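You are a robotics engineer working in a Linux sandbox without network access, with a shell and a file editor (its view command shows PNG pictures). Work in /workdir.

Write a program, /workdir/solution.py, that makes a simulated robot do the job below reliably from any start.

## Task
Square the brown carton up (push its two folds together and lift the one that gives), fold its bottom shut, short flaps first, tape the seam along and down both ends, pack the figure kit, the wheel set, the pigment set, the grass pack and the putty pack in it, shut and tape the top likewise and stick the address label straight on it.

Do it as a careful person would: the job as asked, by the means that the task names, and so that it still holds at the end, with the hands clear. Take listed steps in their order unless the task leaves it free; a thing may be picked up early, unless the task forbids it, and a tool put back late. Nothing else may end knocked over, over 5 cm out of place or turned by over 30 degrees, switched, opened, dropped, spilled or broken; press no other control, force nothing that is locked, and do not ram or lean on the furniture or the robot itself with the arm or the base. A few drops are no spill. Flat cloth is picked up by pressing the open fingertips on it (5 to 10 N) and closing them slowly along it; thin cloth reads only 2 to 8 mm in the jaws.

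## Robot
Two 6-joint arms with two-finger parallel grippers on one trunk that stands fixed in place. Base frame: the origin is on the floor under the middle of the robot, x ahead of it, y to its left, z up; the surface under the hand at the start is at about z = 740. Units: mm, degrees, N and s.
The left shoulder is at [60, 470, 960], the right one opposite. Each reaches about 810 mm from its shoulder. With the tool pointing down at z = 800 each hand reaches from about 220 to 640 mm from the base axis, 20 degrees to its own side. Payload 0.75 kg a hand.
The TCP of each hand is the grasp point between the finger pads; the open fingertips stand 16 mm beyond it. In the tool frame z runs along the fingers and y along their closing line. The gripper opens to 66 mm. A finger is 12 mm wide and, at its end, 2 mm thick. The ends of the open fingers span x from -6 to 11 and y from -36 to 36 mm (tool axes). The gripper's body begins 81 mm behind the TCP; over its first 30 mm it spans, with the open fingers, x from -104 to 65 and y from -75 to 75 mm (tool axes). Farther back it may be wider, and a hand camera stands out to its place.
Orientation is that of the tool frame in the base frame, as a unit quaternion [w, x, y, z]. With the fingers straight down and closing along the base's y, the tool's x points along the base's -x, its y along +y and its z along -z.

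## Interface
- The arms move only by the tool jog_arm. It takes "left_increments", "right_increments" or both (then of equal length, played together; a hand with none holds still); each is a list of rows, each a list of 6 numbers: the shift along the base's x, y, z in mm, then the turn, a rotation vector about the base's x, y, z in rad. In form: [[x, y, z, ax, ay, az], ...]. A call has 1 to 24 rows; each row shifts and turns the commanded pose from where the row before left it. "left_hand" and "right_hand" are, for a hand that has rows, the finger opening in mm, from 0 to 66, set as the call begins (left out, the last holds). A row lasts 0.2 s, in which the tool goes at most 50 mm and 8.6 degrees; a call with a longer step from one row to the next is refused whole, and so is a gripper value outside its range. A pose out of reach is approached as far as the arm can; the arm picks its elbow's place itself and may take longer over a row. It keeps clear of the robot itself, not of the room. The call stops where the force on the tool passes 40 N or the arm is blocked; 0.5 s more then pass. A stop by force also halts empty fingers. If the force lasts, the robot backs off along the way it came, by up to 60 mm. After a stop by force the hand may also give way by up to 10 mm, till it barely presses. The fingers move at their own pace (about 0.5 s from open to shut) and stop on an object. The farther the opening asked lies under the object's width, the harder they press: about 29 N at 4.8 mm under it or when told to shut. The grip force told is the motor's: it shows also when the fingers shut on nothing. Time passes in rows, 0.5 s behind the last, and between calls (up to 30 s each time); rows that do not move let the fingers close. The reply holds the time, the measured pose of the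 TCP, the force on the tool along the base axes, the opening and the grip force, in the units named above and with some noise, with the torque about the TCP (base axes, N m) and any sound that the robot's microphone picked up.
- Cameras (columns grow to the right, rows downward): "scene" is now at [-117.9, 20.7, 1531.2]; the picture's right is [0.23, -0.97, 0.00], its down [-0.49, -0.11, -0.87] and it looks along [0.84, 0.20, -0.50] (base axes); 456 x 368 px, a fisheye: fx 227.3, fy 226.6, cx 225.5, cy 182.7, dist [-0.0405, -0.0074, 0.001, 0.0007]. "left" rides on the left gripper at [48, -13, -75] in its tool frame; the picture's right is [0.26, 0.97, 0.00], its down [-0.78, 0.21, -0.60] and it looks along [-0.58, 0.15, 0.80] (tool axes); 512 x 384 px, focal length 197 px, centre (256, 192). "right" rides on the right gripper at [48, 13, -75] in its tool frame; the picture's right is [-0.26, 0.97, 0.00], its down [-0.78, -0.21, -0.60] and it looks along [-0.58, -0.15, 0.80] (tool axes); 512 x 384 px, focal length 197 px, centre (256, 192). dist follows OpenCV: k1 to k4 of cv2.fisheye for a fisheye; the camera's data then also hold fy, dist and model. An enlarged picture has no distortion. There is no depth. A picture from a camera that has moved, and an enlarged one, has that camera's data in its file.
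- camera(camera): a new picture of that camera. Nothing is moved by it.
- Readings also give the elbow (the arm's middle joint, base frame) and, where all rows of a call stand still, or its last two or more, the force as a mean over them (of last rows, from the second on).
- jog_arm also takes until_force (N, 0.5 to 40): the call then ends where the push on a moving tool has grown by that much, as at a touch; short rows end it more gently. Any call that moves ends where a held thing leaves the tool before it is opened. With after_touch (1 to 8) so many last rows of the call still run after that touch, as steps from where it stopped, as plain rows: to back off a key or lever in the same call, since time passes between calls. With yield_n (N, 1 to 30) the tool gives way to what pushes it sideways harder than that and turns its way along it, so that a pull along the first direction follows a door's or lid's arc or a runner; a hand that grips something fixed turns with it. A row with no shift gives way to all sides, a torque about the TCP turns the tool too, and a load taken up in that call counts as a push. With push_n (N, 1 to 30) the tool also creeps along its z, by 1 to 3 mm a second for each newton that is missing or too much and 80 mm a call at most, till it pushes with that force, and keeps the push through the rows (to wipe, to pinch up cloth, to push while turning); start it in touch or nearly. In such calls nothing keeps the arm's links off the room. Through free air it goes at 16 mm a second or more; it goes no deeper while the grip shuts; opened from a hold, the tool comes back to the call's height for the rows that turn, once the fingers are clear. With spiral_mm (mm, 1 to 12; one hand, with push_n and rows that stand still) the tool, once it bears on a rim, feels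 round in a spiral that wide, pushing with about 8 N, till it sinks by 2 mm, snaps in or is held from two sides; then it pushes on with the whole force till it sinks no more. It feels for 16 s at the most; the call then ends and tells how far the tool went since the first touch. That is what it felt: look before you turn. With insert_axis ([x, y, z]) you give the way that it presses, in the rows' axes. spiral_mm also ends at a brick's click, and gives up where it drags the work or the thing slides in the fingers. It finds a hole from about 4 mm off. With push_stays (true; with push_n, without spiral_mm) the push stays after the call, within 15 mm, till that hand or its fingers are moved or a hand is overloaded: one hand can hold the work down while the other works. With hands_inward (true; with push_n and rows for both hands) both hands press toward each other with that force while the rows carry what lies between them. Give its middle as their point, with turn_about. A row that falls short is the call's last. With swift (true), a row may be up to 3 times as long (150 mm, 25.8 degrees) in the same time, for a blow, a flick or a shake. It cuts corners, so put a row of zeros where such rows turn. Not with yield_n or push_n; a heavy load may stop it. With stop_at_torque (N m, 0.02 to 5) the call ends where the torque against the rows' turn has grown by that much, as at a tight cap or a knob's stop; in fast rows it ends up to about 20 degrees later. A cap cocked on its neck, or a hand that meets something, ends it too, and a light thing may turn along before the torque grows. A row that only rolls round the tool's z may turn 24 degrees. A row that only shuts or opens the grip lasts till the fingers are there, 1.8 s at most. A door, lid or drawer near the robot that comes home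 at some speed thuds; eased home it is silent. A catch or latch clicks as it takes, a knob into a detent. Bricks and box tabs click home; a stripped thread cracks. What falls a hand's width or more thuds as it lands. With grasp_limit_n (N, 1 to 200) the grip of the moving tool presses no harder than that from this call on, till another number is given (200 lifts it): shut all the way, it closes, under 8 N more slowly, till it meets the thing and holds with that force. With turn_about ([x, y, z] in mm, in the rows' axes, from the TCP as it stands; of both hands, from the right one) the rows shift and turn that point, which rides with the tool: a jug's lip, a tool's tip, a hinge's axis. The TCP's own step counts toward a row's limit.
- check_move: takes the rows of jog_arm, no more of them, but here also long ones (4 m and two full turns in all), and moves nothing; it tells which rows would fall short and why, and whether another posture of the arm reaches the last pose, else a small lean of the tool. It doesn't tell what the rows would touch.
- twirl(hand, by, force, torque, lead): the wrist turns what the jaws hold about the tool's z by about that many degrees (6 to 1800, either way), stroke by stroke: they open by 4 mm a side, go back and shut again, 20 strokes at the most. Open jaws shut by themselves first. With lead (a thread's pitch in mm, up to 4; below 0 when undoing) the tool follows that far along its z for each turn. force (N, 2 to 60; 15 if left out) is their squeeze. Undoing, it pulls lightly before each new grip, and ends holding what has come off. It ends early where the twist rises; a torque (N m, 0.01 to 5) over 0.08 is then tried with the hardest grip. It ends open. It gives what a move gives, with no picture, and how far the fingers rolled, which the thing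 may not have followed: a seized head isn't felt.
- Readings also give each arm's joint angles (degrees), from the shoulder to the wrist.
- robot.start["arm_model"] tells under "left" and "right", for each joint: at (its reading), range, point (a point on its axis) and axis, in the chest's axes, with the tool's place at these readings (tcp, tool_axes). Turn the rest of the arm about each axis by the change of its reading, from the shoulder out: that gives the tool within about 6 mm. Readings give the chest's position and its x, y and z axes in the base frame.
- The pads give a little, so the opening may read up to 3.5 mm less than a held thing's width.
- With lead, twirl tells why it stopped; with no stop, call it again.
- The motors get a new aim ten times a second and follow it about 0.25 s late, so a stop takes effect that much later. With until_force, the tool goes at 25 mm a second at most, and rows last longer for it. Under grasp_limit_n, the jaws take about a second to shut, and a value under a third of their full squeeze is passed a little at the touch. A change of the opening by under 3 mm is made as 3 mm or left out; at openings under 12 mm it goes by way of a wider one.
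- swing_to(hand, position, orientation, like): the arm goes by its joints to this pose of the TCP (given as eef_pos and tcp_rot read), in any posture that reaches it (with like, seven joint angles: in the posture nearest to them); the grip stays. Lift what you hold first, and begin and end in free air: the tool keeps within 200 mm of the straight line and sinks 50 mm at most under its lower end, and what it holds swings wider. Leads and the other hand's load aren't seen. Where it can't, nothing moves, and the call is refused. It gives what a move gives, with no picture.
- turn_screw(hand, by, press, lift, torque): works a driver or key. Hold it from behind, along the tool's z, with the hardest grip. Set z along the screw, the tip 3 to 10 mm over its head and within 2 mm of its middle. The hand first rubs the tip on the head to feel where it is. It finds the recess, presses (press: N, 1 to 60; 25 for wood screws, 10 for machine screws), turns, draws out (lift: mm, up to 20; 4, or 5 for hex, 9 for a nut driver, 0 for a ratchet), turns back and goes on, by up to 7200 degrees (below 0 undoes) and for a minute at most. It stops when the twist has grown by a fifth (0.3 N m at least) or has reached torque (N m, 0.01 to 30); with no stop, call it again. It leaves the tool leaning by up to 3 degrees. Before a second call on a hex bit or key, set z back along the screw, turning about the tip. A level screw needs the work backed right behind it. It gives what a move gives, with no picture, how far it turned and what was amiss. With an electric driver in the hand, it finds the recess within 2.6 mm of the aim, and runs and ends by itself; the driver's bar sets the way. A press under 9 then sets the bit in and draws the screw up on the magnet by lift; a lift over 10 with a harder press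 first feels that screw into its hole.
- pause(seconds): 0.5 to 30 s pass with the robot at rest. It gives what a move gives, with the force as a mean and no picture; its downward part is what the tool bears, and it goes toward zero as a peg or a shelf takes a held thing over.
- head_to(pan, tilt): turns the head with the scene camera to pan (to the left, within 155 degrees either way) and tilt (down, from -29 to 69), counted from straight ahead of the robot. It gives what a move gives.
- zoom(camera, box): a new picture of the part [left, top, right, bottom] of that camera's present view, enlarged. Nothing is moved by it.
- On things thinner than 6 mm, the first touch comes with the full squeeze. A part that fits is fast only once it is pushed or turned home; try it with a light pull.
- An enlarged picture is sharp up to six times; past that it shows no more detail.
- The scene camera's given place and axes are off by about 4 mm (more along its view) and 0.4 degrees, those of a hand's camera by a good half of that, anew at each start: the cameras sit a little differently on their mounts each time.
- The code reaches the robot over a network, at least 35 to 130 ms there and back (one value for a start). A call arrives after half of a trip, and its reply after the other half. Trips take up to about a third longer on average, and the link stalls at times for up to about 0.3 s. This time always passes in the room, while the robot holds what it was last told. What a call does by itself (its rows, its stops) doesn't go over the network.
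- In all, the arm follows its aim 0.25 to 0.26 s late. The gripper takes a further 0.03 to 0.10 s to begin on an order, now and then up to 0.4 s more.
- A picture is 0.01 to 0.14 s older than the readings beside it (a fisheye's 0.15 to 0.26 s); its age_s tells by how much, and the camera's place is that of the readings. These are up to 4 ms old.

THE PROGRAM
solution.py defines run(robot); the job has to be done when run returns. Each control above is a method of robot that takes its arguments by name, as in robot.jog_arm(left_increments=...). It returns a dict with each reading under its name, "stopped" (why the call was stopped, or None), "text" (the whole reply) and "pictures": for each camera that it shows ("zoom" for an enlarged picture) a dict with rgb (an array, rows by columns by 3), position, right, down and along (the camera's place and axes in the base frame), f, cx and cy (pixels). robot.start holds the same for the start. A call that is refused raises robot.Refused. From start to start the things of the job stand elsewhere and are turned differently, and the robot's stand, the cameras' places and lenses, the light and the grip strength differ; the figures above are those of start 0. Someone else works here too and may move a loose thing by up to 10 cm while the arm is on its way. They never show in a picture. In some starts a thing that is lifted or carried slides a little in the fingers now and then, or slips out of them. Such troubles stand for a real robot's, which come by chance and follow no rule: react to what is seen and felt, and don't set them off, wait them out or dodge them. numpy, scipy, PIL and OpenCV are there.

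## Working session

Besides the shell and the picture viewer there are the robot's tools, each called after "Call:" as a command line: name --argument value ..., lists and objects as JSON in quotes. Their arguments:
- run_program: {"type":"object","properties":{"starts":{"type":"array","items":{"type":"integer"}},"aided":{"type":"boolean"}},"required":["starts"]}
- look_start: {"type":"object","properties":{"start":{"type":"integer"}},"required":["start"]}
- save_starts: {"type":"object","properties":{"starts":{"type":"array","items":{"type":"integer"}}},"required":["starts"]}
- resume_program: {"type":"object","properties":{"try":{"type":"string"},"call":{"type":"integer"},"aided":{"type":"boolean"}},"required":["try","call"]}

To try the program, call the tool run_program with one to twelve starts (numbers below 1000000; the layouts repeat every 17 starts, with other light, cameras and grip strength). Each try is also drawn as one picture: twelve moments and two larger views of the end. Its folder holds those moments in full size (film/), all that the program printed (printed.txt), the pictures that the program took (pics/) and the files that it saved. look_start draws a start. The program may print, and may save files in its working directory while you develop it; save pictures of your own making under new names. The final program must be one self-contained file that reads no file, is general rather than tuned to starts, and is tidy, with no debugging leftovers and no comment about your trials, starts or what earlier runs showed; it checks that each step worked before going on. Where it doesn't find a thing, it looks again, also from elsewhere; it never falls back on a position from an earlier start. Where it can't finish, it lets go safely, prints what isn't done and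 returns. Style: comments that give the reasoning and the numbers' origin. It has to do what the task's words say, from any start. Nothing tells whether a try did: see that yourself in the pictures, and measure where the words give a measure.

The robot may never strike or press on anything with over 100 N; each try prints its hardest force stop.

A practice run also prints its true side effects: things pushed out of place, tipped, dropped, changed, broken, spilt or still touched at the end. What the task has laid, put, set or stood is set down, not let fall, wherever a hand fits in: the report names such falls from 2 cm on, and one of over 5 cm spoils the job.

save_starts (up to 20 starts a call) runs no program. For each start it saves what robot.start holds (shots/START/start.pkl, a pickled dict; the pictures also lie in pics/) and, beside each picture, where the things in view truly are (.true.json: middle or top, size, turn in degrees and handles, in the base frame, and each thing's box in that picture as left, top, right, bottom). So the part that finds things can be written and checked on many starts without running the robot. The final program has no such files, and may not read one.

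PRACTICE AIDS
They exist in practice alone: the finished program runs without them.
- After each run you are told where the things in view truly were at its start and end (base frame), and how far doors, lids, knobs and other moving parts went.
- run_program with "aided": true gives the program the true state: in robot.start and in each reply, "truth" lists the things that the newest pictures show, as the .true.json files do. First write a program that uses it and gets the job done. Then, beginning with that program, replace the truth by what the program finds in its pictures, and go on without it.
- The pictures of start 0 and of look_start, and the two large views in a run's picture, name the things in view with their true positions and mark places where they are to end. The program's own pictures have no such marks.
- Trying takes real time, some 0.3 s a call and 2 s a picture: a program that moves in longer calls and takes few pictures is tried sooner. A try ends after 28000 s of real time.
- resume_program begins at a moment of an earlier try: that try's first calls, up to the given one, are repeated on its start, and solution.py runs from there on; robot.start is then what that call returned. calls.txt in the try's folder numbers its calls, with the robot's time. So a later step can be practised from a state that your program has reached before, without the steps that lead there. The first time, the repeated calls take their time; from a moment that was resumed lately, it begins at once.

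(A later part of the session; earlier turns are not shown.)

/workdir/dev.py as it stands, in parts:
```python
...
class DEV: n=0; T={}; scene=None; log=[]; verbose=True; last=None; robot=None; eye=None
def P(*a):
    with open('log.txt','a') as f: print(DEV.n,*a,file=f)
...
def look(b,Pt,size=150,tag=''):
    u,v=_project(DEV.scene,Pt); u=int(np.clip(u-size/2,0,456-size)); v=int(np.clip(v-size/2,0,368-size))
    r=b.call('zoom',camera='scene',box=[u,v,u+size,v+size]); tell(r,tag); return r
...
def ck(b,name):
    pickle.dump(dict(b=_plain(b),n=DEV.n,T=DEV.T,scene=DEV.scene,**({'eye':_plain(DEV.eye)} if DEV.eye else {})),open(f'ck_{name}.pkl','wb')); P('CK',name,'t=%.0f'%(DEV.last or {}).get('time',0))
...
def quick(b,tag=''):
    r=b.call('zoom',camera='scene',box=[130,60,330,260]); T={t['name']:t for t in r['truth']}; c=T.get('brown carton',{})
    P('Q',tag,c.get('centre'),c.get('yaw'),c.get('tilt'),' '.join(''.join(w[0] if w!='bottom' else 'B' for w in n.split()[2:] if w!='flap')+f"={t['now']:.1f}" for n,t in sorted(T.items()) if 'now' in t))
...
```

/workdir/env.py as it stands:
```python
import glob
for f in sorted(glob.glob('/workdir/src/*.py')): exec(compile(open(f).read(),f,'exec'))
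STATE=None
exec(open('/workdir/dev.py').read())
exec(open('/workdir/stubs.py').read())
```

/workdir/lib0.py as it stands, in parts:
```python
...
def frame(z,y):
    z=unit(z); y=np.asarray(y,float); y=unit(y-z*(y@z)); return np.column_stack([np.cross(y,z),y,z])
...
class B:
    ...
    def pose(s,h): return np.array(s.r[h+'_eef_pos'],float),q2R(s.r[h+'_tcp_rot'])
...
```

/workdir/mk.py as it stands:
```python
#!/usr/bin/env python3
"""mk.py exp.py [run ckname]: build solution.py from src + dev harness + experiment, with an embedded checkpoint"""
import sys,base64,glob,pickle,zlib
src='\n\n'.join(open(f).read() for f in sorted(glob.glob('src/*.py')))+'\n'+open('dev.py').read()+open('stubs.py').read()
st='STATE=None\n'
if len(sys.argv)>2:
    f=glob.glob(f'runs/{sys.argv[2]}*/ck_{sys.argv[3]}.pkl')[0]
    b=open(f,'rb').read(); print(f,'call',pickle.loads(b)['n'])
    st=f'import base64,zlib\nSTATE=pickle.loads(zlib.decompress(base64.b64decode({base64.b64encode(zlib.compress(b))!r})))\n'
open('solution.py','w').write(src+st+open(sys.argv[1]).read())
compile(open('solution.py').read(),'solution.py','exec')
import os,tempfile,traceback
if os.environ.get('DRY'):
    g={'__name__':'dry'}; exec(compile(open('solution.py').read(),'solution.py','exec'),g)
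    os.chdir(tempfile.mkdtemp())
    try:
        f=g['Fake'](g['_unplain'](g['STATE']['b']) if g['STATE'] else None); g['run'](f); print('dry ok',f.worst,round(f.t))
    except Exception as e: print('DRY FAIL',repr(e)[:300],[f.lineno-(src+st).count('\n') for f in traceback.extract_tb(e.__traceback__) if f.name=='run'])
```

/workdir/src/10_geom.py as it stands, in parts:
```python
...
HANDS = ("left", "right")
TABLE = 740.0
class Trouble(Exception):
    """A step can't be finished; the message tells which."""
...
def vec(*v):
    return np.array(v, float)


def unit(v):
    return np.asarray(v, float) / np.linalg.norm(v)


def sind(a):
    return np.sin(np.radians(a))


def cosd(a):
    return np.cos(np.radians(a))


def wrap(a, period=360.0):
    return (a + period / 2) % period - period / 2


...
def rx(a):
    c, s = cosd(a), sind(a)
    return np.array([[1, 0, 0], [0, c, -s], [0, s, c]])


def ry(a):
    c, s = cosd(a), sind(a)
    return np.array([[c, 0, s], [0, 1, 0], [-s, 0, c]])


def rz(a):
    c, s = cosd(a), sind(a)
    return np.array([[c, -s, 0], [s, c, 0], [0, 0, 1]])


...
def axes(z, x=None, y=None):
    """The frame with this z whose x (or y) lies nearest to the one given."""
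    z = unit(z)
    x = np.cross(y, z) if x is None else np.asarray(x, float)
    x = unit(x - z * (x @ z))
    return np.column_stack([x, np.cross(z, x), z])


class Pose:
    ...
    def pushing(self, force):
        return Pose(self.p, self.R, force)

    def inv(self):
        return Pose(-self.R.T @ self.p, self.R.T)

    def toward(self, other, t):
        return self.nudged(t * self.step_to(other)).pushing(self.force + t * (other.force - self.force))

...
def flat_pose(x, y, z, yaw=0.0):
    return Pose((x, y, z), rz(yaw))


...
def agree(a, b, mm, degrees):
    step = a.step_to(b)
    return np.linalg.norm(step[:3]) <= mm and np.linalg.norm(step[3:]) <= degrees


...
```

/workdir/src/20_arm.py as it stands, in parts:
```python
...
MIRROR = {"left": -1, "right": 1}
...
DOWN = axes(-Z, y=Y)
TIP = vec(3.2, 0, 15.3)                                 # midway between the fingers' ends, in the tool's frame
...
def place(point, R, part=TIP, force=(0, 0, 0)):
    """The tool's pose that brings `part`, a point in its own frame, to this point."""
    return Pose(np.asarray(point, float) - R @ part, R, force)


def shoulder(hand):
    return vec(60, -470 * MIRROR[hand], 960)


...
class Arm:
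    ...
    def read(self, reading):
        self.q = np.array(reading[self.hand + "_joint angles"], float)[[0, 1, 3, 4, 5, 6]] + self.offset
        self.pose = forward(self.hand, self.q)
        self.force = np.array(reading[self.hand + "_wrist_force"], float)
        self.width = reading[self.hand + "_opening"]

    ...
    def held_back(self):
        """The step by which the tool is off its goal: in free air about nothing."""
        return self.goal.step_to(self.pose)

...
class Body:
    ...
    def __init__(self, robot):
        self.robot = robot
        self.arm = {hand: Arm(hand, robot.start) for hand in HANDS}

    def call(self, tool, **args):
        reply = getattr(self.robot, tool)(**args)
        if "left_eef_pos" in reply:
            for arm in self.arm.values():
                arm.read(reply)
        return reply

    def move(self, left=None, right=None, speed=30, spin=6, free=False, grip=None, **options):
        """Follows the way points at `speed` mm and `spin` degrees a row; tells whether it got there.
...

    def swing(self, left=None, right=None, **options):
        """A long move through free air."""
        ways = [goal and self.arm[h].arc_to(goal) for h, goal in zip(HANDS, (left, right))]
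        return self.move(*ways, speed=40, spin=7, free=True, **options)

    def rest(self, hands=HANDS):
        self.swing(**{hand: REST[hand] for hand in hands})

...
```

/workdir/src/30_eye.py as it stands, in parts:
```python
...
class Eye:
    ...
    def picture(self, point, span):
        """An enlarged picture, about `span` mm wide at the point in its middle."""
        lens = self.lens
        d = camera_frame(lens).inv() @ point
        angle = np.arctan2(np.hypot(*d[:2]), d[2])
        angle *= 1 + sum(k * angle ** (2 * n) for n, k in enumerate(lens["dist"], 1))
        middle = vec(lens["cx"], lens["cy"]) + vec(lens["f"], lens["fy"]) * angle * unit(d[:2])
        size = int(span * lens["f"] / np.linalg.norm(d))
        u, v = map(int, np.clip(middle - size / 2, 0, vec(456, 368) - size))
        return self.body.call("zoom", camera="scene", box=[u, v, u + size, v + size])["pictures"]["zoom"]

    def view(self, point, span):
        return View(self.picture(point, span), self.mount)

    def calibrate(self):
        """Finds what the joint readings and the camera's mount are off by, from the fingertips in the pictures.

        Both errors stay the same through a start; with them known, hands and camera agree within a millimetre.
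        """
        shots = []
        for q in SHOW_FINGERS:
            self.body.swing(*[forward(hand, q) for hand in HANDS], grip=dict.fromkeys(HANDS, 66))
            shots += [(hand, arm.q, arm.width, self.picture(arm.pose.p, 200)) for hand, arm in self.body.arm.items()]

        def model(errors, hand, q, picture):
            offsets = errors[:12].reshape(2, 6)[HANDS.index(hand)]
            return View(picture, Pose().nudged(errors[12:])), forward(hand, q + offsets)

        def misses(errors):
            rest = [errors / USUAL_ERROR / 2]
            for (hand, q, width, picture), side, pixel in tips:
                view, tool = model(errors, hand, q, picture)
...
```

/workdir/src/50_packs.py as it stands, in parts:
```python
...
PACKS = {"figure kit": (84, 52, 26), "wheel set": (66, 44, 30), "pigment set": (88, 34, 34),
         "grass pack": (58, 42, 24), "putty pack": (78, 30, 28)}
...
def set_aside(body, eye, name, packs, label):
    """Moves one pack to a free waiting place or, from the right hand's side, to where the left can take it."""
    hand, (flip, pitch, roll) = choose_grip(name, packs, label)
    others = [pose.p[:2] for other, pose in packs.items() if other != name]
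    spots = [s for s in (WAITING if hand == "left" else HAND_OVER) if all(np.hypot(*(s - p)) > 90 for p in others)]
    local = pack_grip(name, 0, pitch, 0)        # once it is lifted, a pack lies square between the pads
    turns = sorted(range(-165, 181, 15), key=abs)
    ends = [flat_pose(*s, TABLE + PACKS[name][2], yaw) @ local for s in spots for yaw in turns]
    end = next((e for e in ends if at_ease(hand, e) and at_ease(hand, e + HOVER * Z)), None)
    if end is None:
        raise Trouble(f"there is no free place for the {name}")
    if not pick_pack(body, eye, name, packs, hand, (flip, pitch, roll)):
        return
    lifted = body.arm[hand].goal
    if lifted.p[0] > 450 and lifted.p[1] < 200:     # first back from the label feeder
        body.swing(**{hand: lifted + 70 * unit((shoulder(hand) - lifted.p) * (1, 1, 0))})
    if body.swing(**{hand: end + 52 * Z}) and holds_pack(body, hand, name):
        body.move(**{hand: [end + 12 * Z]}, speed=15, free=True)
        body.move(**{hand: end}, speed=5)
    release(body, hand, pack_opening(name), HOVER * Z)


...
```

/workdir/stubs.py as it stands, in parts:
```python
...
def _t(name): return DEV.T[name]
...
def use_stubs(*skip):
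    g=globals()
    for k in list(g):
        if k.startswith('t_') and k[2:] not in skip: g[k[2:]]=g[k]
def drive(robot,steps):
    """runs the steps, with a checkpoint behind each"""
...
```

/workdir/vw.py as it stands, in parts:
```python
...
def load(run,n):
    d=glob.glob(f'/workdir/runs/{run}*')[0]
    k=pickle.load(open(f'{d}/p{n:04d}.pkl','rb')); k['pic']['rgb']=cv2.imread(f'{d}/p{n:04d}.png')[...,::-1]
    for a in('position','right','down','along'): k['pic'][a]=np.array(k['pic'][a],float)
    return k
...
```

```bash
cd /workdir && python3 - <<'E'
p='src/20_arm.py'; s=open(p).read()
s=s.replace('''        self.robot = robot
''','''        self.robot, self.still = robot, True
''')
s=s.replace('''        reply = getattr(self.robot, tool)(**args)
''','''        reply = getattr(self.robot, tool)(**args)
        self.still = tool not in ("jog_arm", "head_to")
''')
s=s.replace('''    def swing(self,''','''    def follow(self, stages, **options):
        """Moves through stages, each of which gives every moving hand its way point."""
        return self.move(**{hand: [stage[hand] for stage in stages] for hand in stages[0]}, **options)

    def lag(self):
        """How many millimetres the hand that is held back most is off its goal."""
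        return max(np.linalg.norm(arm.held_back()[:3]) for arm in self.arm.values())

    def wait(self, seconds):
        self.call("pause", seconds=seconds)

    def swing(self,''')
open(p,'w').write(s)
p='src/30_eye.py'; s=open(p).read()
s=s.replace('''        lens = self.lens
''','''        if not self.body.still:     # a picture is up to 0.26 s old, and the arms come to rest as late
            self.body.wait(0.5)
        lens = self.lens
''')
s=s.replace('''            shots += [(hand, arm.q, arm.width, self.picture(arm.pose.p, 200)) for hand, arm in self.body.arm.items()]
''','''            for hand, arm in self.body.arm.items():
                picture = self.picture(arm.pose.p, 200)
                shots.append((hand, arm.q, arm.width, picture))
''')
open(p,'w').write(s)
E
cat > src/60_carton.py <<'E'
# ---------------------------------------------------------------- making the carton

# The carton's measures between its creases, from the pictures.
LENGTH, WIDTH, DEPTH, FLAP, CARD = 220.0, 150.0, 91.0, 75.0, 3.5
END, SIDE = LENGTH / 2 + CARD, WIDTH / 2 + CARD         # from the middle to the outer faces
# Lying, the carton is a sleeve. Its frame is on the table under the front wall's middle, y along that wall.
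# Standing, its frame is level with the upper long creases, y along the seam.
RIM_ON_FLAPS, RIM_ON_BOTTOM = TABLE + DEPTH + FLAP + 1, TABLE + DEPTH + 2.5
# Here both arms reach all round the carton, clear of the robot's plate, the label feeder and the tape gun.
WORK = (335, 25)
SHUT, OPEN = dict.fromkeys(HANDS, 0), dict.fromkeys(HANDS, 66)


def leave(body, rise=120, hands=HANDS):
    """Straight up from the work, then to rest."""
    body.move(**{hand: body.arm[hand].goal.pushing(0 * Z) + rise * Z for hand in hands}, speed=25)
    body.rest(hands)


def pressing(sleeve, rise, force):
    """Shut fingertips on both ends of the flat carton, as upright as the reach allows: slanted ones slip."""
    stage = {}
    for hand, spot in (("left", (-20, 90, 8)), ("right", (0, -200, 12))):
        point = sleeve @ spot + rise * Z
        out = unit((point - shoulder(hand)) * (1, 1, 0))
        tilt = np.degrees(np.arcsin(np.clip((np.hypot(*(point - shoulder(hand))[:2]) - 585) / 216, 0, 1)))
        stage[hand] = place(point, axes(out * sind(tilt) - Z * cosd(tilt), x=-out), TIP + 5 * X, -force * Z)
    return stage


def bring_flat(body, eye):
    """Drags the flat carton to the work spot, where nothing is in the way of the fingers at its folds."""
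    goal = flat_pose(*WORK, TABLE)
    for _ in range(4):
        sleeve, _ = find_sleeve(eye)
        if agree(sleeve, goal, 10, 4):
            return
        body.swing(**pressing(sleeve, 110, 0), grip=SHUT)
        body.follow([pressing(sleeve, 20, 0)], free=True)
        body.follow([pressing(sleeve, 0, 0), pressing(sleeve, 0, 10)], speed=6)
        body.follow([pressing(sleeve.toward(goal, t), 0, 10) for t in np.linspace(0, 1, 9)[1:]], speed=10, spin=3)
        body.follow([pressing(goal, 0, 0), pressing(goal, 15, 0)], speed=8)
        leave(body)
    raise Trouble("the flat carton doesn't come to the work spot")


def backstop(sleeve, back=0, rise=0, lean=22, force=0):
    """The left fingertips, shut and standing on the table against the left fold."""
    point = (0, LENGTH / 2 + 10 * cosd(lean) + back, rise)
    R = rx(-lean) @ rz(90) @ DOWN
    return (sleeve @ place(point, R, TIP - 5 * X)).pushing(sleeve.R @ (0, -force, -2 * (rise == 0)))


NOTCH_FINGER = TIP - 33 * Y         # the outer one of the open right fingers


def in_notch(sleeve, angle, radius=WIDTH, inward=0, down=0):
    """That fingertip at the right fold, which goes round the front wall's right crease as the carton opens."""
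    point = (0, -LENGTH / 2 - radius * cosd(angle), CARD + 1 + radius * sind(angle))
    return (sleeve @ place(point, rx(18) @ DOWN, NOTCH_FINGER)).pushing(sleeve.R @ (0, inward, -down))


def raise_sleeve(body, sleeve, angle):
    """Pushes the two folds together and lifts the right one till the end walls stand; tells whether they do."""
    left, right = (body.arm[hand] for hand in HANDS)
    clear = {"left": backstop(sleeve, 12, 15), "right": in_notch(sleeve, angle) + sleeve.R @ (0, -12, 12)}
    body.swing(**{hand: pose + 150 * Z for hand, pose in clear.items()}, grip={"left": 0, "right": 66})
    body.move(**clear, free=True)
    body.move(backstop(sleeve, 10), in_notch(sleeve, angle) + sleeve.R @ (0, -10, 0), speed=4)
    body.move(right=right.goal, free=True)
    body.follow([{"left": backstop(sleeve, force=f), "right": in_notch(sleeve, angle, inward=f)} for f in (0, 12)],
                speed=4)
    DBG('squeezed', sleeve, left, right)
    for a, force in ((14, 12), (30, 8)):
        if a > angle:
            body.move(backstop(sleeve, force=force), in_notch(sleeve, a, inward=force), speed=3)
            DBG(a, sleeve, left, right)
    if body.lag() > 9:
        return False
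    body.follow([{"left": backstop(sleeve, lean=22 + max(a - 50, 0) / 3, force=6),
                  "right": in_notch(sleeve, a, inward=6, down=a / 15)} for a in range(36, 85, 6) if a > angle], speed=6)
    DBG(84, sleeve, left, right)
    return body.lag() < 9


def DBG(tag, sleeve, left, right):
    P('  ', tag, 'L', sleeve.inv() @ (left.pose @ TIP), left.held_back()[:3], left.force, 'R', sleeve.inv() @ (right.pose @ NOTCH_FINGER), right.held_back()[:3], right.force)
    quick(DEV.eye.body, tag)


def overbend(body, sleeve, start, seconds):
    """The creases spring back by about 50 degrees, less after a while held; 132 is just short of their stop."""
    body.move(right=[in_notch(sleeve, a, down=np.interp(a, (105, 125), (12, 5))) for a in np.linspace(start, 132, 9)],
              speed=5)
    DBG(132, sleeve, *body.arm.values())
    body.wait(seconds)
    body.move(right=[in_notch(sleeve, a, down=2) for a in np.linspace(132, 89, 8)], speed=6)
    DBG(89, sleeve, *body.arm.values())
    body.move(right=[in_notch(sleeve, 89), in_notch(sleeve, 89, WIDTH + 25)], speed=3)


def square_up(body, eye):
    sleeve, angle = find_sleeve(eye)
    if raise_sleeve(body, sleeve, angle):
        body.move(backstop(sleeve, lean=33, force=2), in_notch(sleeve, 85, inward=4, down=15), speed=4)
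        body.move([backstop(sleeve, 20, 8, 33), backstop(sleeve, 50, 60, 33), backstop(sleeve, 150, 180)], speed=12)
        ck(body, 'stands')
        overbend(body, sleeve, 85, 30)
    leave(body)
    find_sleeve(eye)
E
cat >> stubs.py <<'E'
def t_find_sleeve(eye,guess=None):
    eye.view(vec(360,-120,760),620); t=_t('brown carton')
    w=[DEV.T[k] for k in('brown carton left wall','brown carton right wall','brown carton back wall') if k in DEV.T]
    w=max(w,key=lambda t:t.get('n',0)); a=180-w['now'] if 'back' in w['name'] else w['now']
    P('sleeve',t['centre'],t['yaw'],t['tilt'],a)
    return flat_pose(*t['centre'][:2],TABLE,wrap(t['yaw']+90,180)),a
E
cat > e1.py <<'E'
def run(robot):
    DEV.verbose=False
    use_stubs(); drive(robot,[calibrate,clear_packs,bring_flat,square_up])
E
cat > G <<'E'
#!/bin/bash
# G run [pattern]: logs of a run (all starts), flap angles near zero left out
for d in /workdir/runs/$1_start*; do echo "== ${d##*/}"; grep -E "${2:-.}" $d/log.txt | sed -E 's/ [bflr][Bt]=-?0\.[0-9]//g; s/np\.float64//g; s/  +/ /g; s/\[ /[/g' | tail -${N:-60} | cut -c1-${W:-220}; done
E
chmod +x G; python3 mk.py e1.py
```

```text
(no output)
```

Call:
run_program --starts '[5,6]' --aided true

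```text
start 5: the program ran to its end; ended at 291 s after 162 calls; force stops 0; side effects: none; picture: runs/068_start5/film.png
truly, at the start (base frame, mm): figure kit middle [243.0, 82.0, 753.0], turned -88.0 degrees; brown carton inside top [384.0, -158.0, 818.0], turned -96.0 degrees; wheel set middle [349.0, 39.0, 755.0], turned 19.0 degrees; pigment set middle [449.0, 112.0, 757.0], turned -2.0 degrees; grass pack middle [279.0, 173.0, 752.0], turned 157.0 degrees; putty pack middle [630.0, 172.0, 754.0], turned 123.0 degrees; address label middle [595.0, 38.0, 815.0], turned -86.0 degrees; brown carton back bottom flap middle [325.0, -302.0, 751.0], turned to 0.0 degrees (shut 90.0, open 0.0); brown carton front bottom flap middle [340.0, -153.0, 742.0], turned to 0.0 degrees (shut 90.0, open 0.0); brown carton left bottom flap middle [347.0, -119.0, 748.0], turned to 0.0 degrees (shut 90.0, open 0.0); brown carton back wall middle [408.0, -311.0, 751.0], turned to 178.0 degrees (shut 90.0, open 0.0); brown carton left wall middle [427.0, -127.0, 748.0], turned to 2.0 degrees (shut 90.0, open 0.0); brown carton back top flap middle [491.0, -319.0, 751.0], turned to 0.0 degrees (shut 90.0, open 0.0); brown carton front top flap middle [506.0, -170.0, 742.0], turned to 0.0 degrees (shut 90.0, open 0.0); brown carton left top flap middle [506.0, -135.0, 748.0], turned to 0.0 degrees (shut 90.0, open 0.0); red tape gun middle [404.0, -499.0, 769.0], turned 7.0 degrees
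truly, at the end (base frame, mm): brown carton middle [336.0, 18.0, 742.0], turned -91.0 degrees; figure kit middle [434.0, 440.0, 753.0], turned 1.0 degrees; wheel set middle [550.0, 367.0, 755.0], turned 0.0 degrees; pigment set middle [551.0, 485.0, 757.0], turned 0.0 degrees; grass pack middle [558.0, 606.0, 752.0], turned 1.0 degrees; putty pack middle [427.0, 561.0, 754.0], turned 166.0 degrees; address label middle [595.0, 38.0, 815.0], turned -86.0 degrees; brown carton left bottom flap middle [259.0, 134.0, 819.0], turned to -0.0 degrees (shut 90.0, open 0.0); brown carton left wall middle [339.0, 133.0, 819.0], turned to 92.4 degrees (shut 90.0, open 0.0); brown carton left top flap middle [419.0, 131.0, 819.0], turned to -0.0 degrees (shut 90.0, open 0.0); brown carton right wall middle [334.0, -91.0, 819.0], turned to 92.4 degrees (shut 90.0, open 0.0); brown carton right bottom flap middle [254.0, -89.0, 819.0], turned to 0.0 degrees (shut 90.0, open 0.0); red tape gun middle [404.0, -499.0, 769.0], turned 7.0 degrees; brown carton back bottom flap middle [253.0, 26.0, 895.0], turned to 0.0 degrees (shut 90.0, open 0.0); brown carton back wall middle [337.0, 24.0, 895.0], turned to 87.6 degrees (shut 90.0, open 0.0); brown carton right top flap middle [414.0, -93.0, 819.0], turned to 0.0 degrees (shut 90.0, open 0.0)
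truly, parts that move: brown carton back bottom flap turns from 90 (shut) to 0 (open) degrees: 0 at the start, 0 to 0 on the way, 0 at the end; brown carton front bottom flap turns from 90 (shut) to 0 (open) degrees: 0 at the start, 0 to 0.1 on the way, 0.1 at the end; brown carton left bottom flap turns from 90 (shut) to 0 (open) degrees: 0 at the start, 0 to 0 on the way, -0 at the end; brown carton back wall turns from 90 (shut) to 0 (open) degrees: 178 at the start, 45 to 178 on the way, 87.6 at the end; brown carton left wall turns from 90 (shut) to 0 (open) degrees: 2 at the start, 2 to 135 on the way, 92.4 at the end; brown carton back top flap turns from 90 (shut) to 0 (open) degrees: 0 at the start, 0 to 0 on the way, 0 at the end; brown carton front top flap turns from 90 (shut) to 0 (open) degrees: 0 at the start, 0 to 0 on the way, 0 at the end; brown carton left top flap turns from 90 (shut) to 0 (open) degrees: 0 at the start, 0 to 0 on the way, -0 at the end

start 6: the program ran to its end; ended at 277 s after 170 calls; force stops 1, the hardest at 51 N; side effects: none; picture: runs/068_start6/film.png
truly, at the start (base frame, mm): figure kit middle [265.0, 110.0, 753.0], turned -90.0 degrees; brown carton inside top [287.0, -96.0, 818.0], turned -66.0 degrees; wheel set middle [634.0, 166.0, 755.0], turned 7.0 degrees; pigment set middle [586.0, -171.0, 757.0], turned 34.0 degrees; grass pack middle [352.0, 132.0, 752.0], turned -102.0 degrees; putty pack middle [541.0, 185.0, 754.0], turned 39.0 degrees; address label middle [559.0, -47.0, 815.0], turned -91.0 degrees; brown carton left wall middle [309.0, -48.0, 748.0], turned to 2.0 degrees (shut 90.0, open 0.0); brown carton front bottom flap middle [247.0, -114.0, 742.0], turned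 to 0.0 degrees (shut 90.0, open 0.0); brown carton left bottom flap middle [236.0, -81.0, 748.0], turned to 0.0 degrees (shut 90.0, open 0.0); brown carton back wall middle [385.0, -216.0, 751.0], turned to 178.0 degrees (shut 90.0, open 0.0); brown carton front top flap middle [399.0, -45.0, 742.0], turned to 0.0 degrees (shut 90.0, open 0.0); brown carton left top flap middle [381.0, -15.0, 748.0], turned to 0.0 degrees (shut 90.0, open 0.0); brown carton back bottom flap middle [309.0, -251.0, 751.0], turned to 0.0 degrees (shut 90.0, open 0.0); brown carton back top flap middle [461.0, -182.0, 751.0], turned to 0.0 degrees (shut 90.0, open 0.0); label feeder middle [585.0, -48.0, 777.0], turned -91.0 degrees
truly, at the end (base frame, mm): brown carton middle [337.0, 9.0, 742.0], turned -88.0 degrees; figure kit middle [425.0, 444.0, 753.0], turned 1.0 degrees; brown carton inside top [297.0, 7.0, 818.0], turned -88.0 degrees; wheel set middle [422.0, 560.0, 755.0], turned -14.0 degrees; pigment set middle [544.0, 373.0, 757.0], turned -179.0 degrees; grass pack middle [546.0, 491.0, 752.0], turned 1.0 degrees; putty pack middle [543.0, 612.0, 754.0], turned 1.0 degrees; address label middle [551.0, 9.0, 815.0], turned -118.0 degrees; brown carton right bottom flap middle [263.0, -179.0, 744.0], turned to 0.0 degrees (shut 90.0, open 0.0); red tape gun middle [429.0, -479.0, 769.0], turned -4.0 degrees; brown carton back bottom flap middle [258.0, -144.0, 751.0], turned to 0.0 degrees (shut 90.0, open 0.0); brown carton back wall middle [342.0, -141.0, 751.0], turned to 178.0 degrees (shut 90.0, open 0.0); brown carton back top flap middle [426.0, -138.0, 751.0], turned to 0.4 degrees (shut 90.0, open 0.0); brown carton left wall middle [336.0, 44.0, 748.0], turned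 to 2.0 degrees (shut 90.0, open 0.0); brown carton left bottom flap middle [256.0, 41.0, 748.0], turned to 0.0 degrees (shut 90.0, open 0.0); brown carton left top flap middle [416.0, 46.0, 748.0], turned to 0.0 degrees (shut 90.0, open 0.0)
truly, parts that move: brown carton left wall turns from 90 (shut) to 0 (open) degrees: 2 at the start, 2 to 2 on the way, 2 at the end; brown carton front bottom flap turns from 90 (shut) to 0 (open) degrees: 0 at the start, 0 to 0.1 on the way, 0.1 at the end; brown carton left bottom flap turns from 90 (shut) to 0 (open) degrees: 0 at the start, 0 to 0 on the way, 0 at the end; brown carton back wall turns from 90 (shut) to 0 (open) degrees: 178 at the start, 178 to 178 on the way, 178 at the end; brown carton front top flap turns from 90 (shut) to 0 (open) degrees: 0 at the start, 0 to 0.2 on the way, 0.2 at the end; brown carton left top flap turns from 90 (shut) to 0 (open) degrees: 0 at the start, 0 to 0 on the way, 0 at the end; brown carton back bottom flap turns from 90 (shut) to 0 (open) degrees: 0 at the start, 0 to 0 on the way, 0 at the end; brown carton back top flap turns from 90 (shut) to 0 (open) degrees: 0 at the start, 0 to 0.8 on the way, 0.4 at the end
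```

```bash
cd /workdir && ./G 068 | grep -v grip
```

```text
== 068_start5
34 cal (31, (0.3329679229115444)) [-0.7 -0. 0.4 0.6 1.8 0.4] [0.9 0.2 -0.3 -0.9 -0.3 1.5] [1.2 1.4 -3.3 -0. -0.7 -0.7]
34 CK calibrate t=0
116 CK clear_packs t=0
117 sleeve [423.0, -162.0, 742.0] -96.0 0 2.0
126 sleeve [349.0, 27.0, 742.0] -93.0 0 2.0
135 sleeve [340.0, 27.0, 742.0] -91.0 0 2.0
135 CK bring_flat t=0
136 sleeve [340.0, 27.0, 742.0] -91.0 0 2.0
141 squeezed L [0.3 115. 1.3] [0.3 0.3 -0.5] [-5.4 17.1 5.9] R [2.2 -258.4 9.4] [1.8 1.5 -0.4] [-5.6 -16.4 3.2]
142 Q squeezed None None None bw=178.0 lw=2.0
143 14 L [0.3 115.2 1.3] [0.3 0.4 -0.5] [-3.3 16.1 6.1] R [-0.2 -254.8 38.5] [-0.5 0.9 -2.5] [-0.8 -11.1 -8.4]
144 Q 14 [341.0, 27.0, 742.0] -91.0 0 bw=166.6 lw=13.4
145 30 L [-0.2 114.4 1.1] [-0.2 -0.3 -0.7] [-0.9 10.3 5. ] R [1.6 -240.4 78.6] [1.4 -0.3 -1.1] [-0.1 -9.7 -4.5]
146 Q 30 [341.0, 25.0, 742.0] -91.0 0 bw=150.1 lw=29.9
148 84 L [-3.6 109.6 2.7] [-3.6 -4.6 0. ] [2.3 -0.2 3.9] R [-4.6 -119.8 153.2] [-5.1 6. -0.4] [-6. -10.3 0.7]
149 Q 84 [337.0, 20.0, 744.0] -91.0 1 bw=90.2 lw=89.8 rw=89.8
151 CK stands t=237
153 132 L [1.9 264.3 184.3] [1.8 -0.4 2.5] [3.3 -2.3 -3. ] R [1.6 -9.7 112.2] [1.6 0.1 -4. ] [-8.4 -14.4 0.1]
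154 Q 132 [336.0, 20.0, 742.0] -91.0 0 bw=45.2 lw=134.8 rw=134.8
156 89 L [3.3 264.2 187.5] [3. -0.5 5.7] [0.2 -1. -0.8] R [-0.2 -110.2 153.1] [-0.2 2.5 -1.4] [7.8 10. 2.3]
157 Q 89 [336.0, 18.0, 742.0] -91.0 0 bw=87.1 lw=92.9 rw=92.9
162 sleeve [336.0, 18.0, 742.0] -91.0 0 92.4
162 CK square_up t=0
== 068_start6
34 cal (30, (0.4361168286384825)) [-0.6 -0.1 0. 1.9 -0.3 -3. ] [1. 0.3 0. -2.7 -1.1 -0.3] [1.8 -2.9 2.7 -0.1 -0.4 -0.3]
34 CK calibrate t=0
109 >> stopped in row 9 (right hand): the arm was blocked; the commanded pose is now the measured one
145 CK clear_packs t=0
146 sleeve [323.0, -79.0, 742.0] -66.0 0 2.0
155 sleeve [339.0, 20.0, 742.0] -89.0 0 2.0
155 CK bring_flat t=0
156 sleeve [339.0, 20.0, 742.0] -89.0 0 2.0
161 >> stopped in row 6 (left hand): the force on the tool passed its limit at 51 N (the readings are from after the stop); the commanded pose is now the measured one
161 squeezed L [1.1 125.3 2.3] [0. 0. 0.] [-2.5 1.3 0.6] R [2.2 -256.6 10.7] [0. 0. 0.] [3.8 2.7 -0.1]
162 Q squeezed None None None bw=178.0 lw=2.0
163 14 L [-9.4 98.7 6.2] [-9. -15.9 4.2] [-3.2 5.1 5.2] R [-10.3 -237.8 42. ] [-11.6 17.5 1.4] [1. 0.2 -7.6]
164 Q 14 None None None bw=178.0 lw=2.0
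165 30 L [-7.1 100.3 5.6] [-6.8 -14.3 3.6] [-4.4 3.5 3.1] R [-7.1 -228.3 80.2] [-8.1 11.3 1. ] [0.5 0.8 -7.1]
166 Q 30 None None None bw=178.0 lw=2.0
170 sleeve [337.0, 9.0, 742.0] -88.0 0 2.0
170 CK square_up t=0
```

```bash
cd /workdir && sed -n '100,116p;155,163p' runs/068_start6/calls.txt | cut -c1-200; ls runs/068_start6/ | tr '\n' ' ' | cut -c1-900; python3 - <<'E'
exec(open('env.py').read())
def tr(run):
    f=open(glob.glob(f'runs/{run}*/tr.pkl')[0],'rb'); o=[]
    while 1:
        try: o.append(pickle.load(f))
        except EOFError: return o
for r in tr('068_start6'):
    if 103<r['n']<114: print(r['n'],r['right']['pose'][0],r['right']['goal'][0],r['right']['q'].round(),r['right']['F'],r['right']['w'])
    if 156<r['n']<163: print(r['n'],r['left']['pose'][0],r['left']['goal'][0],r['left']['sent'][0],r['left']['q'].round(),r['left']['F'],r['left']['w'],r['left']['trim'])
E
```

```text
100 154.3 s zoom
101 157.8 s jog_arm
102 158.9 s pause
103 159.0 s zoom
104 160.2 s jog_arm
105 161.6 s jog_arm
106 164.9 s jog_arm
107 166.2 s jog_arm
108 169.0 s jog_arm
109 171.4 s jog_arm
110 173.0 s jog_arm
111 174.4 s jog_arm
112 177.0 s jog_arm
113 178.1 s pause
114 178.2 s zoom
115 180.9 s jog_arm
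116 182.0 s pause
155 252.1 s zoom
156 252.5 s zoom
157 257.1 s jog_arm
158 258.7 s jog_arm
159 260.1 s jog_arm
160 260.9 s jog_arm
161 262.5 s jog_arm
162 262.6 s zoom
163 265.4 s jog_arm
calls.txt ck_bring_flat.pkl ck_calibrate.pkl ck_clear_packs.pkl ck_square_up.pkl film film.png log.txt p0002.pkl p0002.png p0005.pkl p0005.png p0006.pkl p0006.png p0009.pkl p0009.png p0010.pkl p0010.png p0013.pkl p0013.png p0014.pkl p0014.png p0017.pkl p0017.png p0018.pkl p0018.png p0021.pkl p0021.png p0022.pkl p0022.png p0025.pkl p0025.png p0026.pkl p0026.png p0029.pkl p0029.png p0030.pkl p0030.png p0033.pkl p0033.png p0034.pkl p0034.png p0035.pkl p0035.png p0038.pkl p0038.png p0041.pkl p0041.png p0054.pkl p0054.png p0057.pkl p0057.png p0070.pkl p0070.png p0073.pkl p0073.png p0085.pkl p0085.png p0088.pkl p0088.png p0100.pkl p0100.png p0103.pkl p0103.png p0114.pkl p0114.png p0117.pkl p0117.png p0130.pkl p0130.png p0133.pkl p0133.png p0145.pkl p0145.png p0146.pkl p0146.png p0155.pkl p0155.png p0156.pkl p0156.png p0162.pkl p0162.png p0164.pkl p0164.png p0166.pkl p0166.png p0170.pkl p0170.p
104 [ 580.6 -176.4  795.6] [ 582.  -173.7  800.9] [ 28.  44.  80.   6.  28. -10.] [1.1 0.4 3.1] 51.9
105 [ 581.6 -176.4  773.5] [ 582.  -173.7  775.9] [ 28.  46.  80.   7.  24. -11.] [-3.2 -1.1  3.8] 51.9
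106 [ 582.2 -176.2  773. ] [ 582.  -173.7  775.9] [ 28.  46.  80.   7.  24. -11.] [-2.  -0.4  4.7] 33.3
107 [ 583.3 -177.   817. ] [ 582.  -173.7  827.9] [28. 42. 78.  5. 31. -9.] [ 4.2  1.8 -8.1] 33.3
108 [ 520.  -210.6  818.1] [ 521.1 -208.3  827.9] [ 28.  30. 100.   7.  21. -11.] [10.5  4.6 -6.8] 33.3
109 [ 530.2 -137.8  812.5] [296.6 146.6 827.9] [36. 39. 83. -3. 32.  7.] [14.3  5.1 -6.3] 33.3
110 [ 524.1 -130.8  812.3] [ 530.2 -137.8  812.5] [37. 39. 83. -2. 32.  6.] [ 4.7  4.6 -7.2] 52.2
111 [ 526.5 -130.1  897. ] [ 530.2 -137.8  892.5] [37. 32. 79. -2. 43.  6.] [ 2.3  2.  -6.2] 52.2
112 [ 287.9 -332.2 1049. ] [ 290. -340. 1040.] [ 31. -18. 111.  -0.  86.  30.] [6.  4.9 2.2] 52.2
157 [338.  154.8 921.6] [336.6 155.3 919.9] [337.  151.4 927.7] [ 41.   8. 111.  23.  48. 118.] [-4.7  4.4  1.6] 0.0 [-0.9  0.1  2.8 -0.5 -0.3  0.3]
158 [334.2 157.  769.5] [336.6 155.3 769.9] [330.4 154.3 771.8] [ 41.  27. 118.  42.  26.  95.] [0.1 0.6 2.9] 0.0 [-1.6  0.4  1.9  0.1 -0.2  0.4]
159 [338.2 154.2 755.5] [336.7 153.3 754.9] [335.7 147.5 759.2] [ 41.  30. 117.  44.  24.  93.] [-8.3 10.5 13.7] 0.0 [-0.3 -0.4  2.1  0.4 -0.4  0.6]
160 [338.2 154.2 755.5] [336.7 153.3 754.9] [335.7 147.5 759.2] [ 41.  30. 117.  44.  24.  93.] [-8.  10.2 14.4] 0.0 [-0.3 -0.4  2.1  0.4 -0.4  0.6]
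161 [337.9 154.  755.3] [336.8 143.3 754.9] [322.7 120.6 764. ] [ 41.  30. 116.  41.  25.  97.] [-2.5  1.3  0.6] 0.0 [-0.3 -0.4  2.1  0.4 -0.4  0.6]
```

View /workdir/runs/068_start6/film.png

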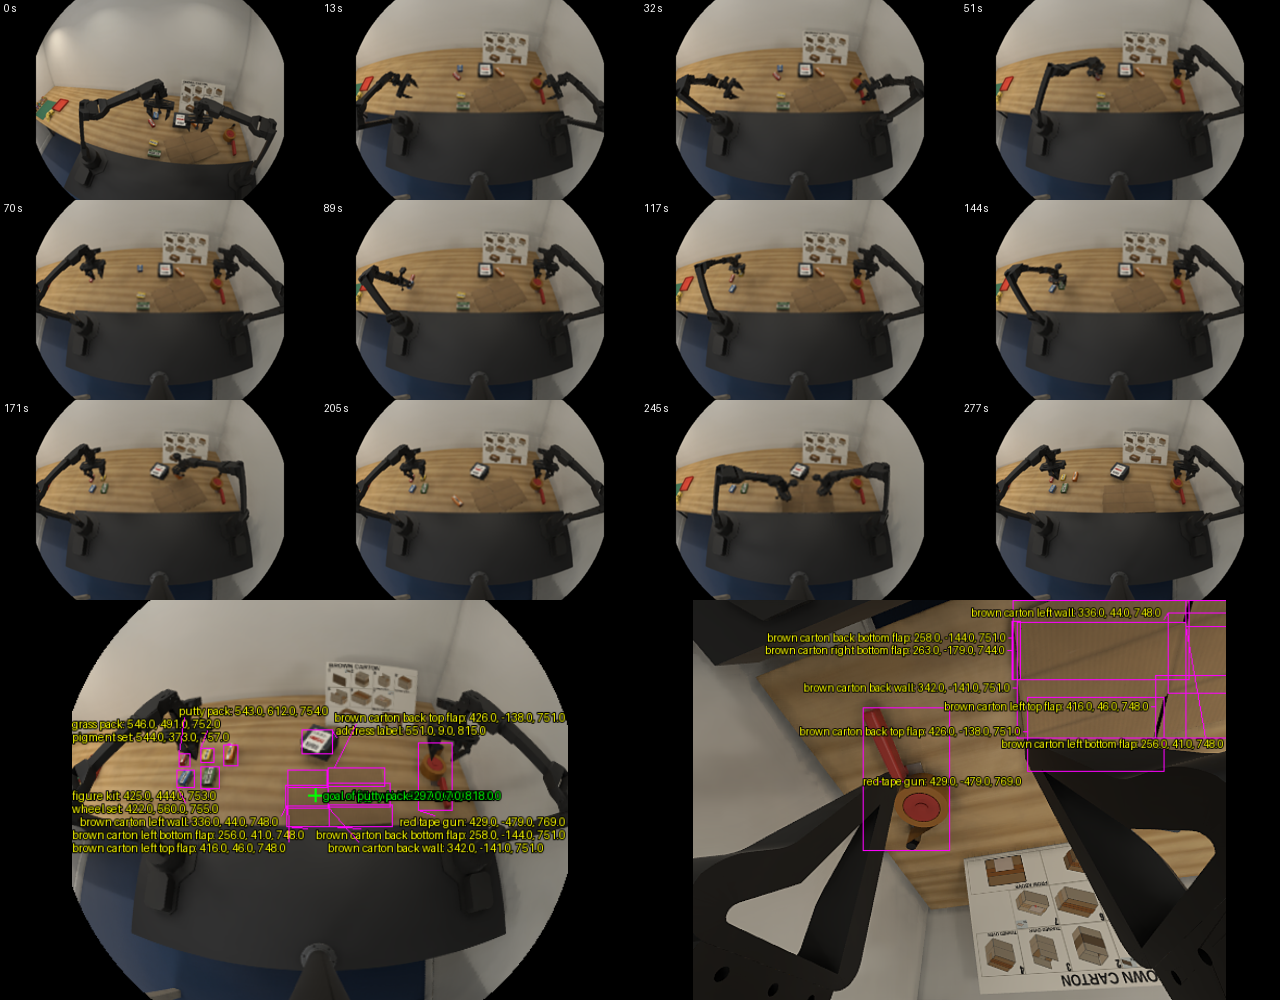

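```bash
cd /workdir && python3 - <<'E'
p='src/50_packs.py'; s=open(p).read()
s=s.replace('''        body.swing(**{hand: lifted + 70 * unit((shoulder(hand) - lifted.p) * (1, 1, 0))})
''','''        back = unit((shoulder(hand) - lifted.p) * (1, 1, 0))
        way = lifted + 70 * back
        if hand == "right":                         # this one has to pass in front of it
            way = flat_pose(390, -220, TABLE + PACKS[name][2] + 52, 60) @ local
        body.swing(**{hand: way})
''')
open(p,'w').write(s)
p='src/60_carton.py'; s=open(p).read()
a=s.index('def raise_sleeve'); b=s.index('def DBG')
s=s[:a]+'''def raise_sleeve(body, sleeve, angle):
    """Pushes the two folds together and lifts the right one till the end walls stand.

    A fingertip jams if it is slid over the table, so the left one is set down and the carton is pushed up to it.
    Gives the carton's frame from then on, or None if a fingertip lost its fold.
    """
    left, right = (body.arm[hand] for hand in HANDS)
    beside = in_notch(sleeve, angle) + sleeve.R @ (0, -10, 0)
    body.swing(backstop(sleeve, 5, 160), beside + 160 * Z, grip={"left": 0, "right": 66})
    body.move(backstop(sleeve, 5, 12), beside + 12 * Z, free=True)
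    body.move(backstop(sleeve, 5), beside, speed=4)
    sleeve = sleeve + sleeve.R @ (0, 5 + left.held_back()[1], 0)
    body.move(right=in_notch(sleeve, angle), speed=4)
    body.move(backstop(sleeve, force=11), in_notch(sleeve, angle, inward=12))
    DBG('squeezed', sleeve, left, right)
    for last in (30, 84):
        stages = [{"left": backstop(sleeve, lean=np.interp(a, (50, 84), (22, 33)), force=force),
                   "right": in_notch(sleeve, a, inward=force, down=max(a - 30, 0) / 9)}
                  for a in range(6, last + 1, 6) if a > angle for force in [np.interp(a, (14, 30, 84), (12, 8, 3))]]
        if body.lag() > 9 or stages and not body.follow(stages, speed=last / 12):
            return None
        DBG(last, sleeve, left, right)
        angle = max(angle, last)
    return sleeve if body.lag() < 9 else None


'''+s[b:]
a=s.index('def overbend')
s=s[:a]+'''def overbend(body, sleeve, start):
    """The creases spring back by about 50 degrees, less after a while held; their stop is at 135.

    The fingertip lies deep in the fold, so the walls stand 3 degrees beyond the angle it is sent to.
    """
    body.move(right=[in_notch(sleeve, a, down=np.interp(a, (105, 125), (12, 4))) for a in np.linspace(start, 131, 9)],
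              speed=5)
    DBG(131, sleeve, *body.arm.values())
    body.wait(30)
    body.move(right=[in_notch(sleeve, a, down=2) for a in np.linspace(131, 86.5, 8)], speed=6)
    DBG(86.5, sleeve, *body.arm.values())
    body.move(right=[in_notch(sleeve, 86.5), in_notch(sleeve, 86.5, WIDTH + 25)], speed=3)


def square_up(body, eye):
    for _ in range(5):
        sleeve, angle = find_sleeve(eye)
        if angle > 86.5:
            return
        if angle > 70:
            body.swing(right=in_notch(sleeve, angle - 3, WIDTH + 60), grip={"right": 66})
            body.move(right=in_notch(sleeve, angle - 3, WIDTH + 10), free=True)
            body.move(right=[in_notch(sleeve, angle - 3), in_notch(sleeve, angle - 3, down=12)], speed=4)
            overbend(body, sleeve, angle - 3)
        elif sleeve := raise_sleeve(body, sleeve, angle):
            # Pressed down on its standing wall, the carton stays put without the left hand.
            body.move(backstop(sleeve, lean=33, force=1), in_notch(sleeve, 85, inward=2, down=15), speed=4)
            body.move([backstop(sleeve, 8, 15, 33), backstop(sleeve, 40, 60, 33), backstop(sleeve, 150, 180)], speed=12)
            overbend(body, sleeve, 85)
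        else:
            body.move(**{hand: arm.goal.pushing(0 * Z) + (0, -15 * MIRROR[hand], 25) for hand, arm in body.arm.items()},
                      speed=6)
        leave(body)
    raise Trouble("the carton isn't squared up")


def clamp(middle, back=0, force=0, roll=0, rise=12):
    """Both hands level against the end walls, rolled about the line between them.

    Fingertips hold by friction only within about 12 degrees of square on; that much lifts the wrists off the table.
    The left hand is open and the right one shut: three points all touch, four wouldn't.
    """
    stage = {}
    for hand, m in MIRROR.items():
        tilt = rise * cosd(roll)
        R = ry(roll) @ rx(m * (90 - tilt)) @ rz(-90 * m) @ DOWN
        stage[hand] = (middle @ place((0, -m * (END + back + 5 * abs(sind(tilt))), 0), R)).pushing(m * force * middle.R[:, 1])
    return stage


def roll_over(body, eye, start, roll_from, roll_to, end_height):
    """Takes the carton between the hands, lifts it, rolls it about its length and sets it down on the work spot."""
    force, aloft = 8, flat_pose(*WORK, TABLE + 165)     # its corners sweep a radius of 144 mm
    body.swing(**clamp(start + 170 * Z, 45, roll=roll_from), grip={"left": 66, "right": 0})
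    body.follow([clamp(start + 30 * Z, 35, roll=roll_from), clamp(start, 12, roll=roll_from)], free=True)
    body.follow([clamp(start, 0, f, roll_from) for f in (0, force)], speed=4)
    DBG2('clamped', start, body)
    body.follow([clamp(start + 20 * Z, 0, force, roll_from), clamp(aloft, 0, force, roll_from)], speed=10)
    DBG2('lifted', aloft, body)
    body.follow([clamp(aloft, 0, force, r) for r in np.linspace(roll_from, roll_to, 19)], speed=15, spin=5)
    DBG2('rolled', aloft, body)
    end = flat_pose(*WORK, end_height)
    body.follow([clamp(end + 10 * Z, 0, force, roll_to), clamp(end, 0, force, roll_to)], speed=8)
    DBG2('down', end, body)
    body.follow([clamp(end, 0, 0, roll_to), clamp(end + 5 * Z, 20, 0, roll_to)], speed=6)
    body.follow([clamp(end + 170 * Z, 50, 0, roll_to)], speed=25)
    body.rest()


def DBG2(tag, frame, body):
    P('  ', tag, *[x for h, a in body.arm.items() for x in (h[0], frame.inv() @ (a.pose @ TIP), a.held_back(), a.force.round())])
    look(body, frame.p, 150); 


def stand_up(body, eye):
    """Onto its top flaps, so that the bottom is up. Held 12 mm above its middle, the hands clear the table."""
    sleeve, _ = find_sleeve(eye)
    roll_over(body, eye, sleeve + (SIDE + 10) * Z, -90, 0, TABLE + FLAP + DEPTH / 2)
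'''
s=s.replace("RIM_ON_FLAPS, RIM_ON_BOTTOM = TABLE + DEPTH + FLAP + 1, TABLE + DEPTH + 2.5","RIM_ON_FLAPS, RIM_ON_BOTTOM = TABLE + DEPTH + FLAP + 1, TABLE + DEPTH + 2.5")
open(p,'w').write(s)
E
cat > e1.py <<'E'
def run(robot):
    DEV.verbose=False
    use_stubs(); drive(robot,[square_up,stand_up])
E
python3 mk.py e1.py 068_start6 bring_flat
```

```text
runs/068_start6/ck_bring_flat.pkl call 155
```

Call:
resume_program --try "068_start6" --call 155 --aided true

```text
start 6: the program ran to its end; ended at 369 s after 41 calls; force stops 0; side effects: none; picture: runs/069_start6/film.png
truly, at the start (base frame, mm): figure kit middle [265.0, 110.0, 753.0], turned -90.0 degrees; brown carton inside top [287.0, -96.0, 818.0], turned -66.0 degrees; wheel set middle [634.0, 166.0, 755.0], turned 7.0 degrees; pigment set middle [586.0, -171.0, 757.0], turned 34.0 degrees; grass pack middle [352.0, 132.0, 752.0], turned -102.0 degrees; putty pack middle [541.0, 185.0, 754.0], turned 39.0 degrees; address label middle [559.0, -47.0, 815.0], turned -91.0 degrees; brown carton left wall middle [309.0, -48.0, 748.0], turned to 2.0 degrees (shut 90.0, open 0.0); brown carton front bottom flap middle [247.0, -114.0, 742.0], turned to 0.0 degrees (shut 90.0, open 0.0); brown carton left bottom flap middle [236.0, -81.0, 748.0], turned to 0.0 degrees (shut 90.0, open 0.0); brown carton back wall middle [385.0, -216.0, 751.0], turned to 178.0 degrees (shut 90.0, open 0.0); brown carton front top flap middle [399.0, -45.0, 742.0], turned to 0.0 degrees (shut 90.0, open 0.0); brown carton left top flap middle [381.0, -15.0, 748.0], turned to 0.0 degrees (shut 90.0, open 0.0); brown carton back bottom flap middle [309.0, -251.0, 751.0], turned to 0.0 degrees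 (shut 90.0, open 0.0); brown carton back top flap middle [461.0, -182.0, 751.0], turned to 0.0 degrees (shut 90.0, open 0.0); label feeder middle [585.0, -48.0, 777.0], turned -91.0 degrees
truly, at the end (base frame, mm): brown carton middle [250.0, 26.0, 861.0], turned -89.0 degrees; figure kit middle [425.0, 444.0, 753.0], turned 1.0 degrees; brown carton inside top [327.0, 27.0, 901.0], turned -89.0 degrees; wheel set middle [422.0, 560.0, 755.0], turned -14.0 degrees; pigment set middle [544.0, 373.0, 757.0], turned -179.0 degrees; grass pack middle [546.0, 491.0, 752.0], turned 1.0 degrees; putty pack middle [543.0, 612.0, 754.0], turned 1.0 degrees; address label middle [551.0, 9.0, 815.0], turned -118.0 degrees; brown carton left bottom flap middle [326.0, 138.0, 941.0], turned to 0.0 degrees (shut 90.0, open 0.0); brown carton left wall middle [326.0, 138.0, 861.0], turned to 89.2 degrees (shut 90.0, open 0.0); brown carton right bottom flap middle [328.0, -85.0, 941.0], turned to 0.0 degrees (shut 90.0, open 0.0); brown carton right wall middle [328.0, -85.0, 861.0], turned to 89.2 degrees (shut 90.0, open 0.0); brown carton left top flap middle [326.0, 138.0, 782.0], turned to 0.0 degrees (shut 90.0, open 0.0); brown carton front bottom flap middle [250.0, 26.0, 945.0], turned to 0.1 degrees (shut 90.0, open 0.0); brown carton back bottom flap middle [404.0, 26.0, 945.0], turned to 0.0 degrees (shut 90.0, open 0.0); red tape gun middle [429.0, -479.0, 769.0], turned -4.0 degrees
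truly, parts that move: brown carton left wall turns from 90 (shut) to 0 (open) degrees: 2 at the start, 2 to 132.6 on the way, 89.2 at the end; brown carton front bottom flap turns from 90 (shut) to 0 (open) degrees: 0 at the start, 0 to 0.1 on the way, 0.1 at the end; brown carton left bottom flap turns from 90 (shut) to 0 (open) degrees: 0 at the start, 0 to 0 on the way, 0 at the end; brown carton back wall turns from 90 (shut) to 0 (open) degrees: 178 at the start, 47.4 to 178 on the way, 90.8 at the end; brown carton front top flap turns from 90 (shut) to 0 (open) degrees: 0 at the start, 0 to 0.2 on the way, 0.2 at the end; brown carton left top flap turns from 90 (shut) to 0 (open) degrees: 0 at the start, 0 to 0 on the way, 0 at the end; brown carton back bottom flap turns from 90 (shut) to 0 (open) degrees: 0 at the start, 0 to 0 on the way, 0 at the end; brown carton back top flap turns from 90 (shut) to 0 (open) degrees: 0 at the start, 0 to 0.8 on the way, 0.4 at the end
```

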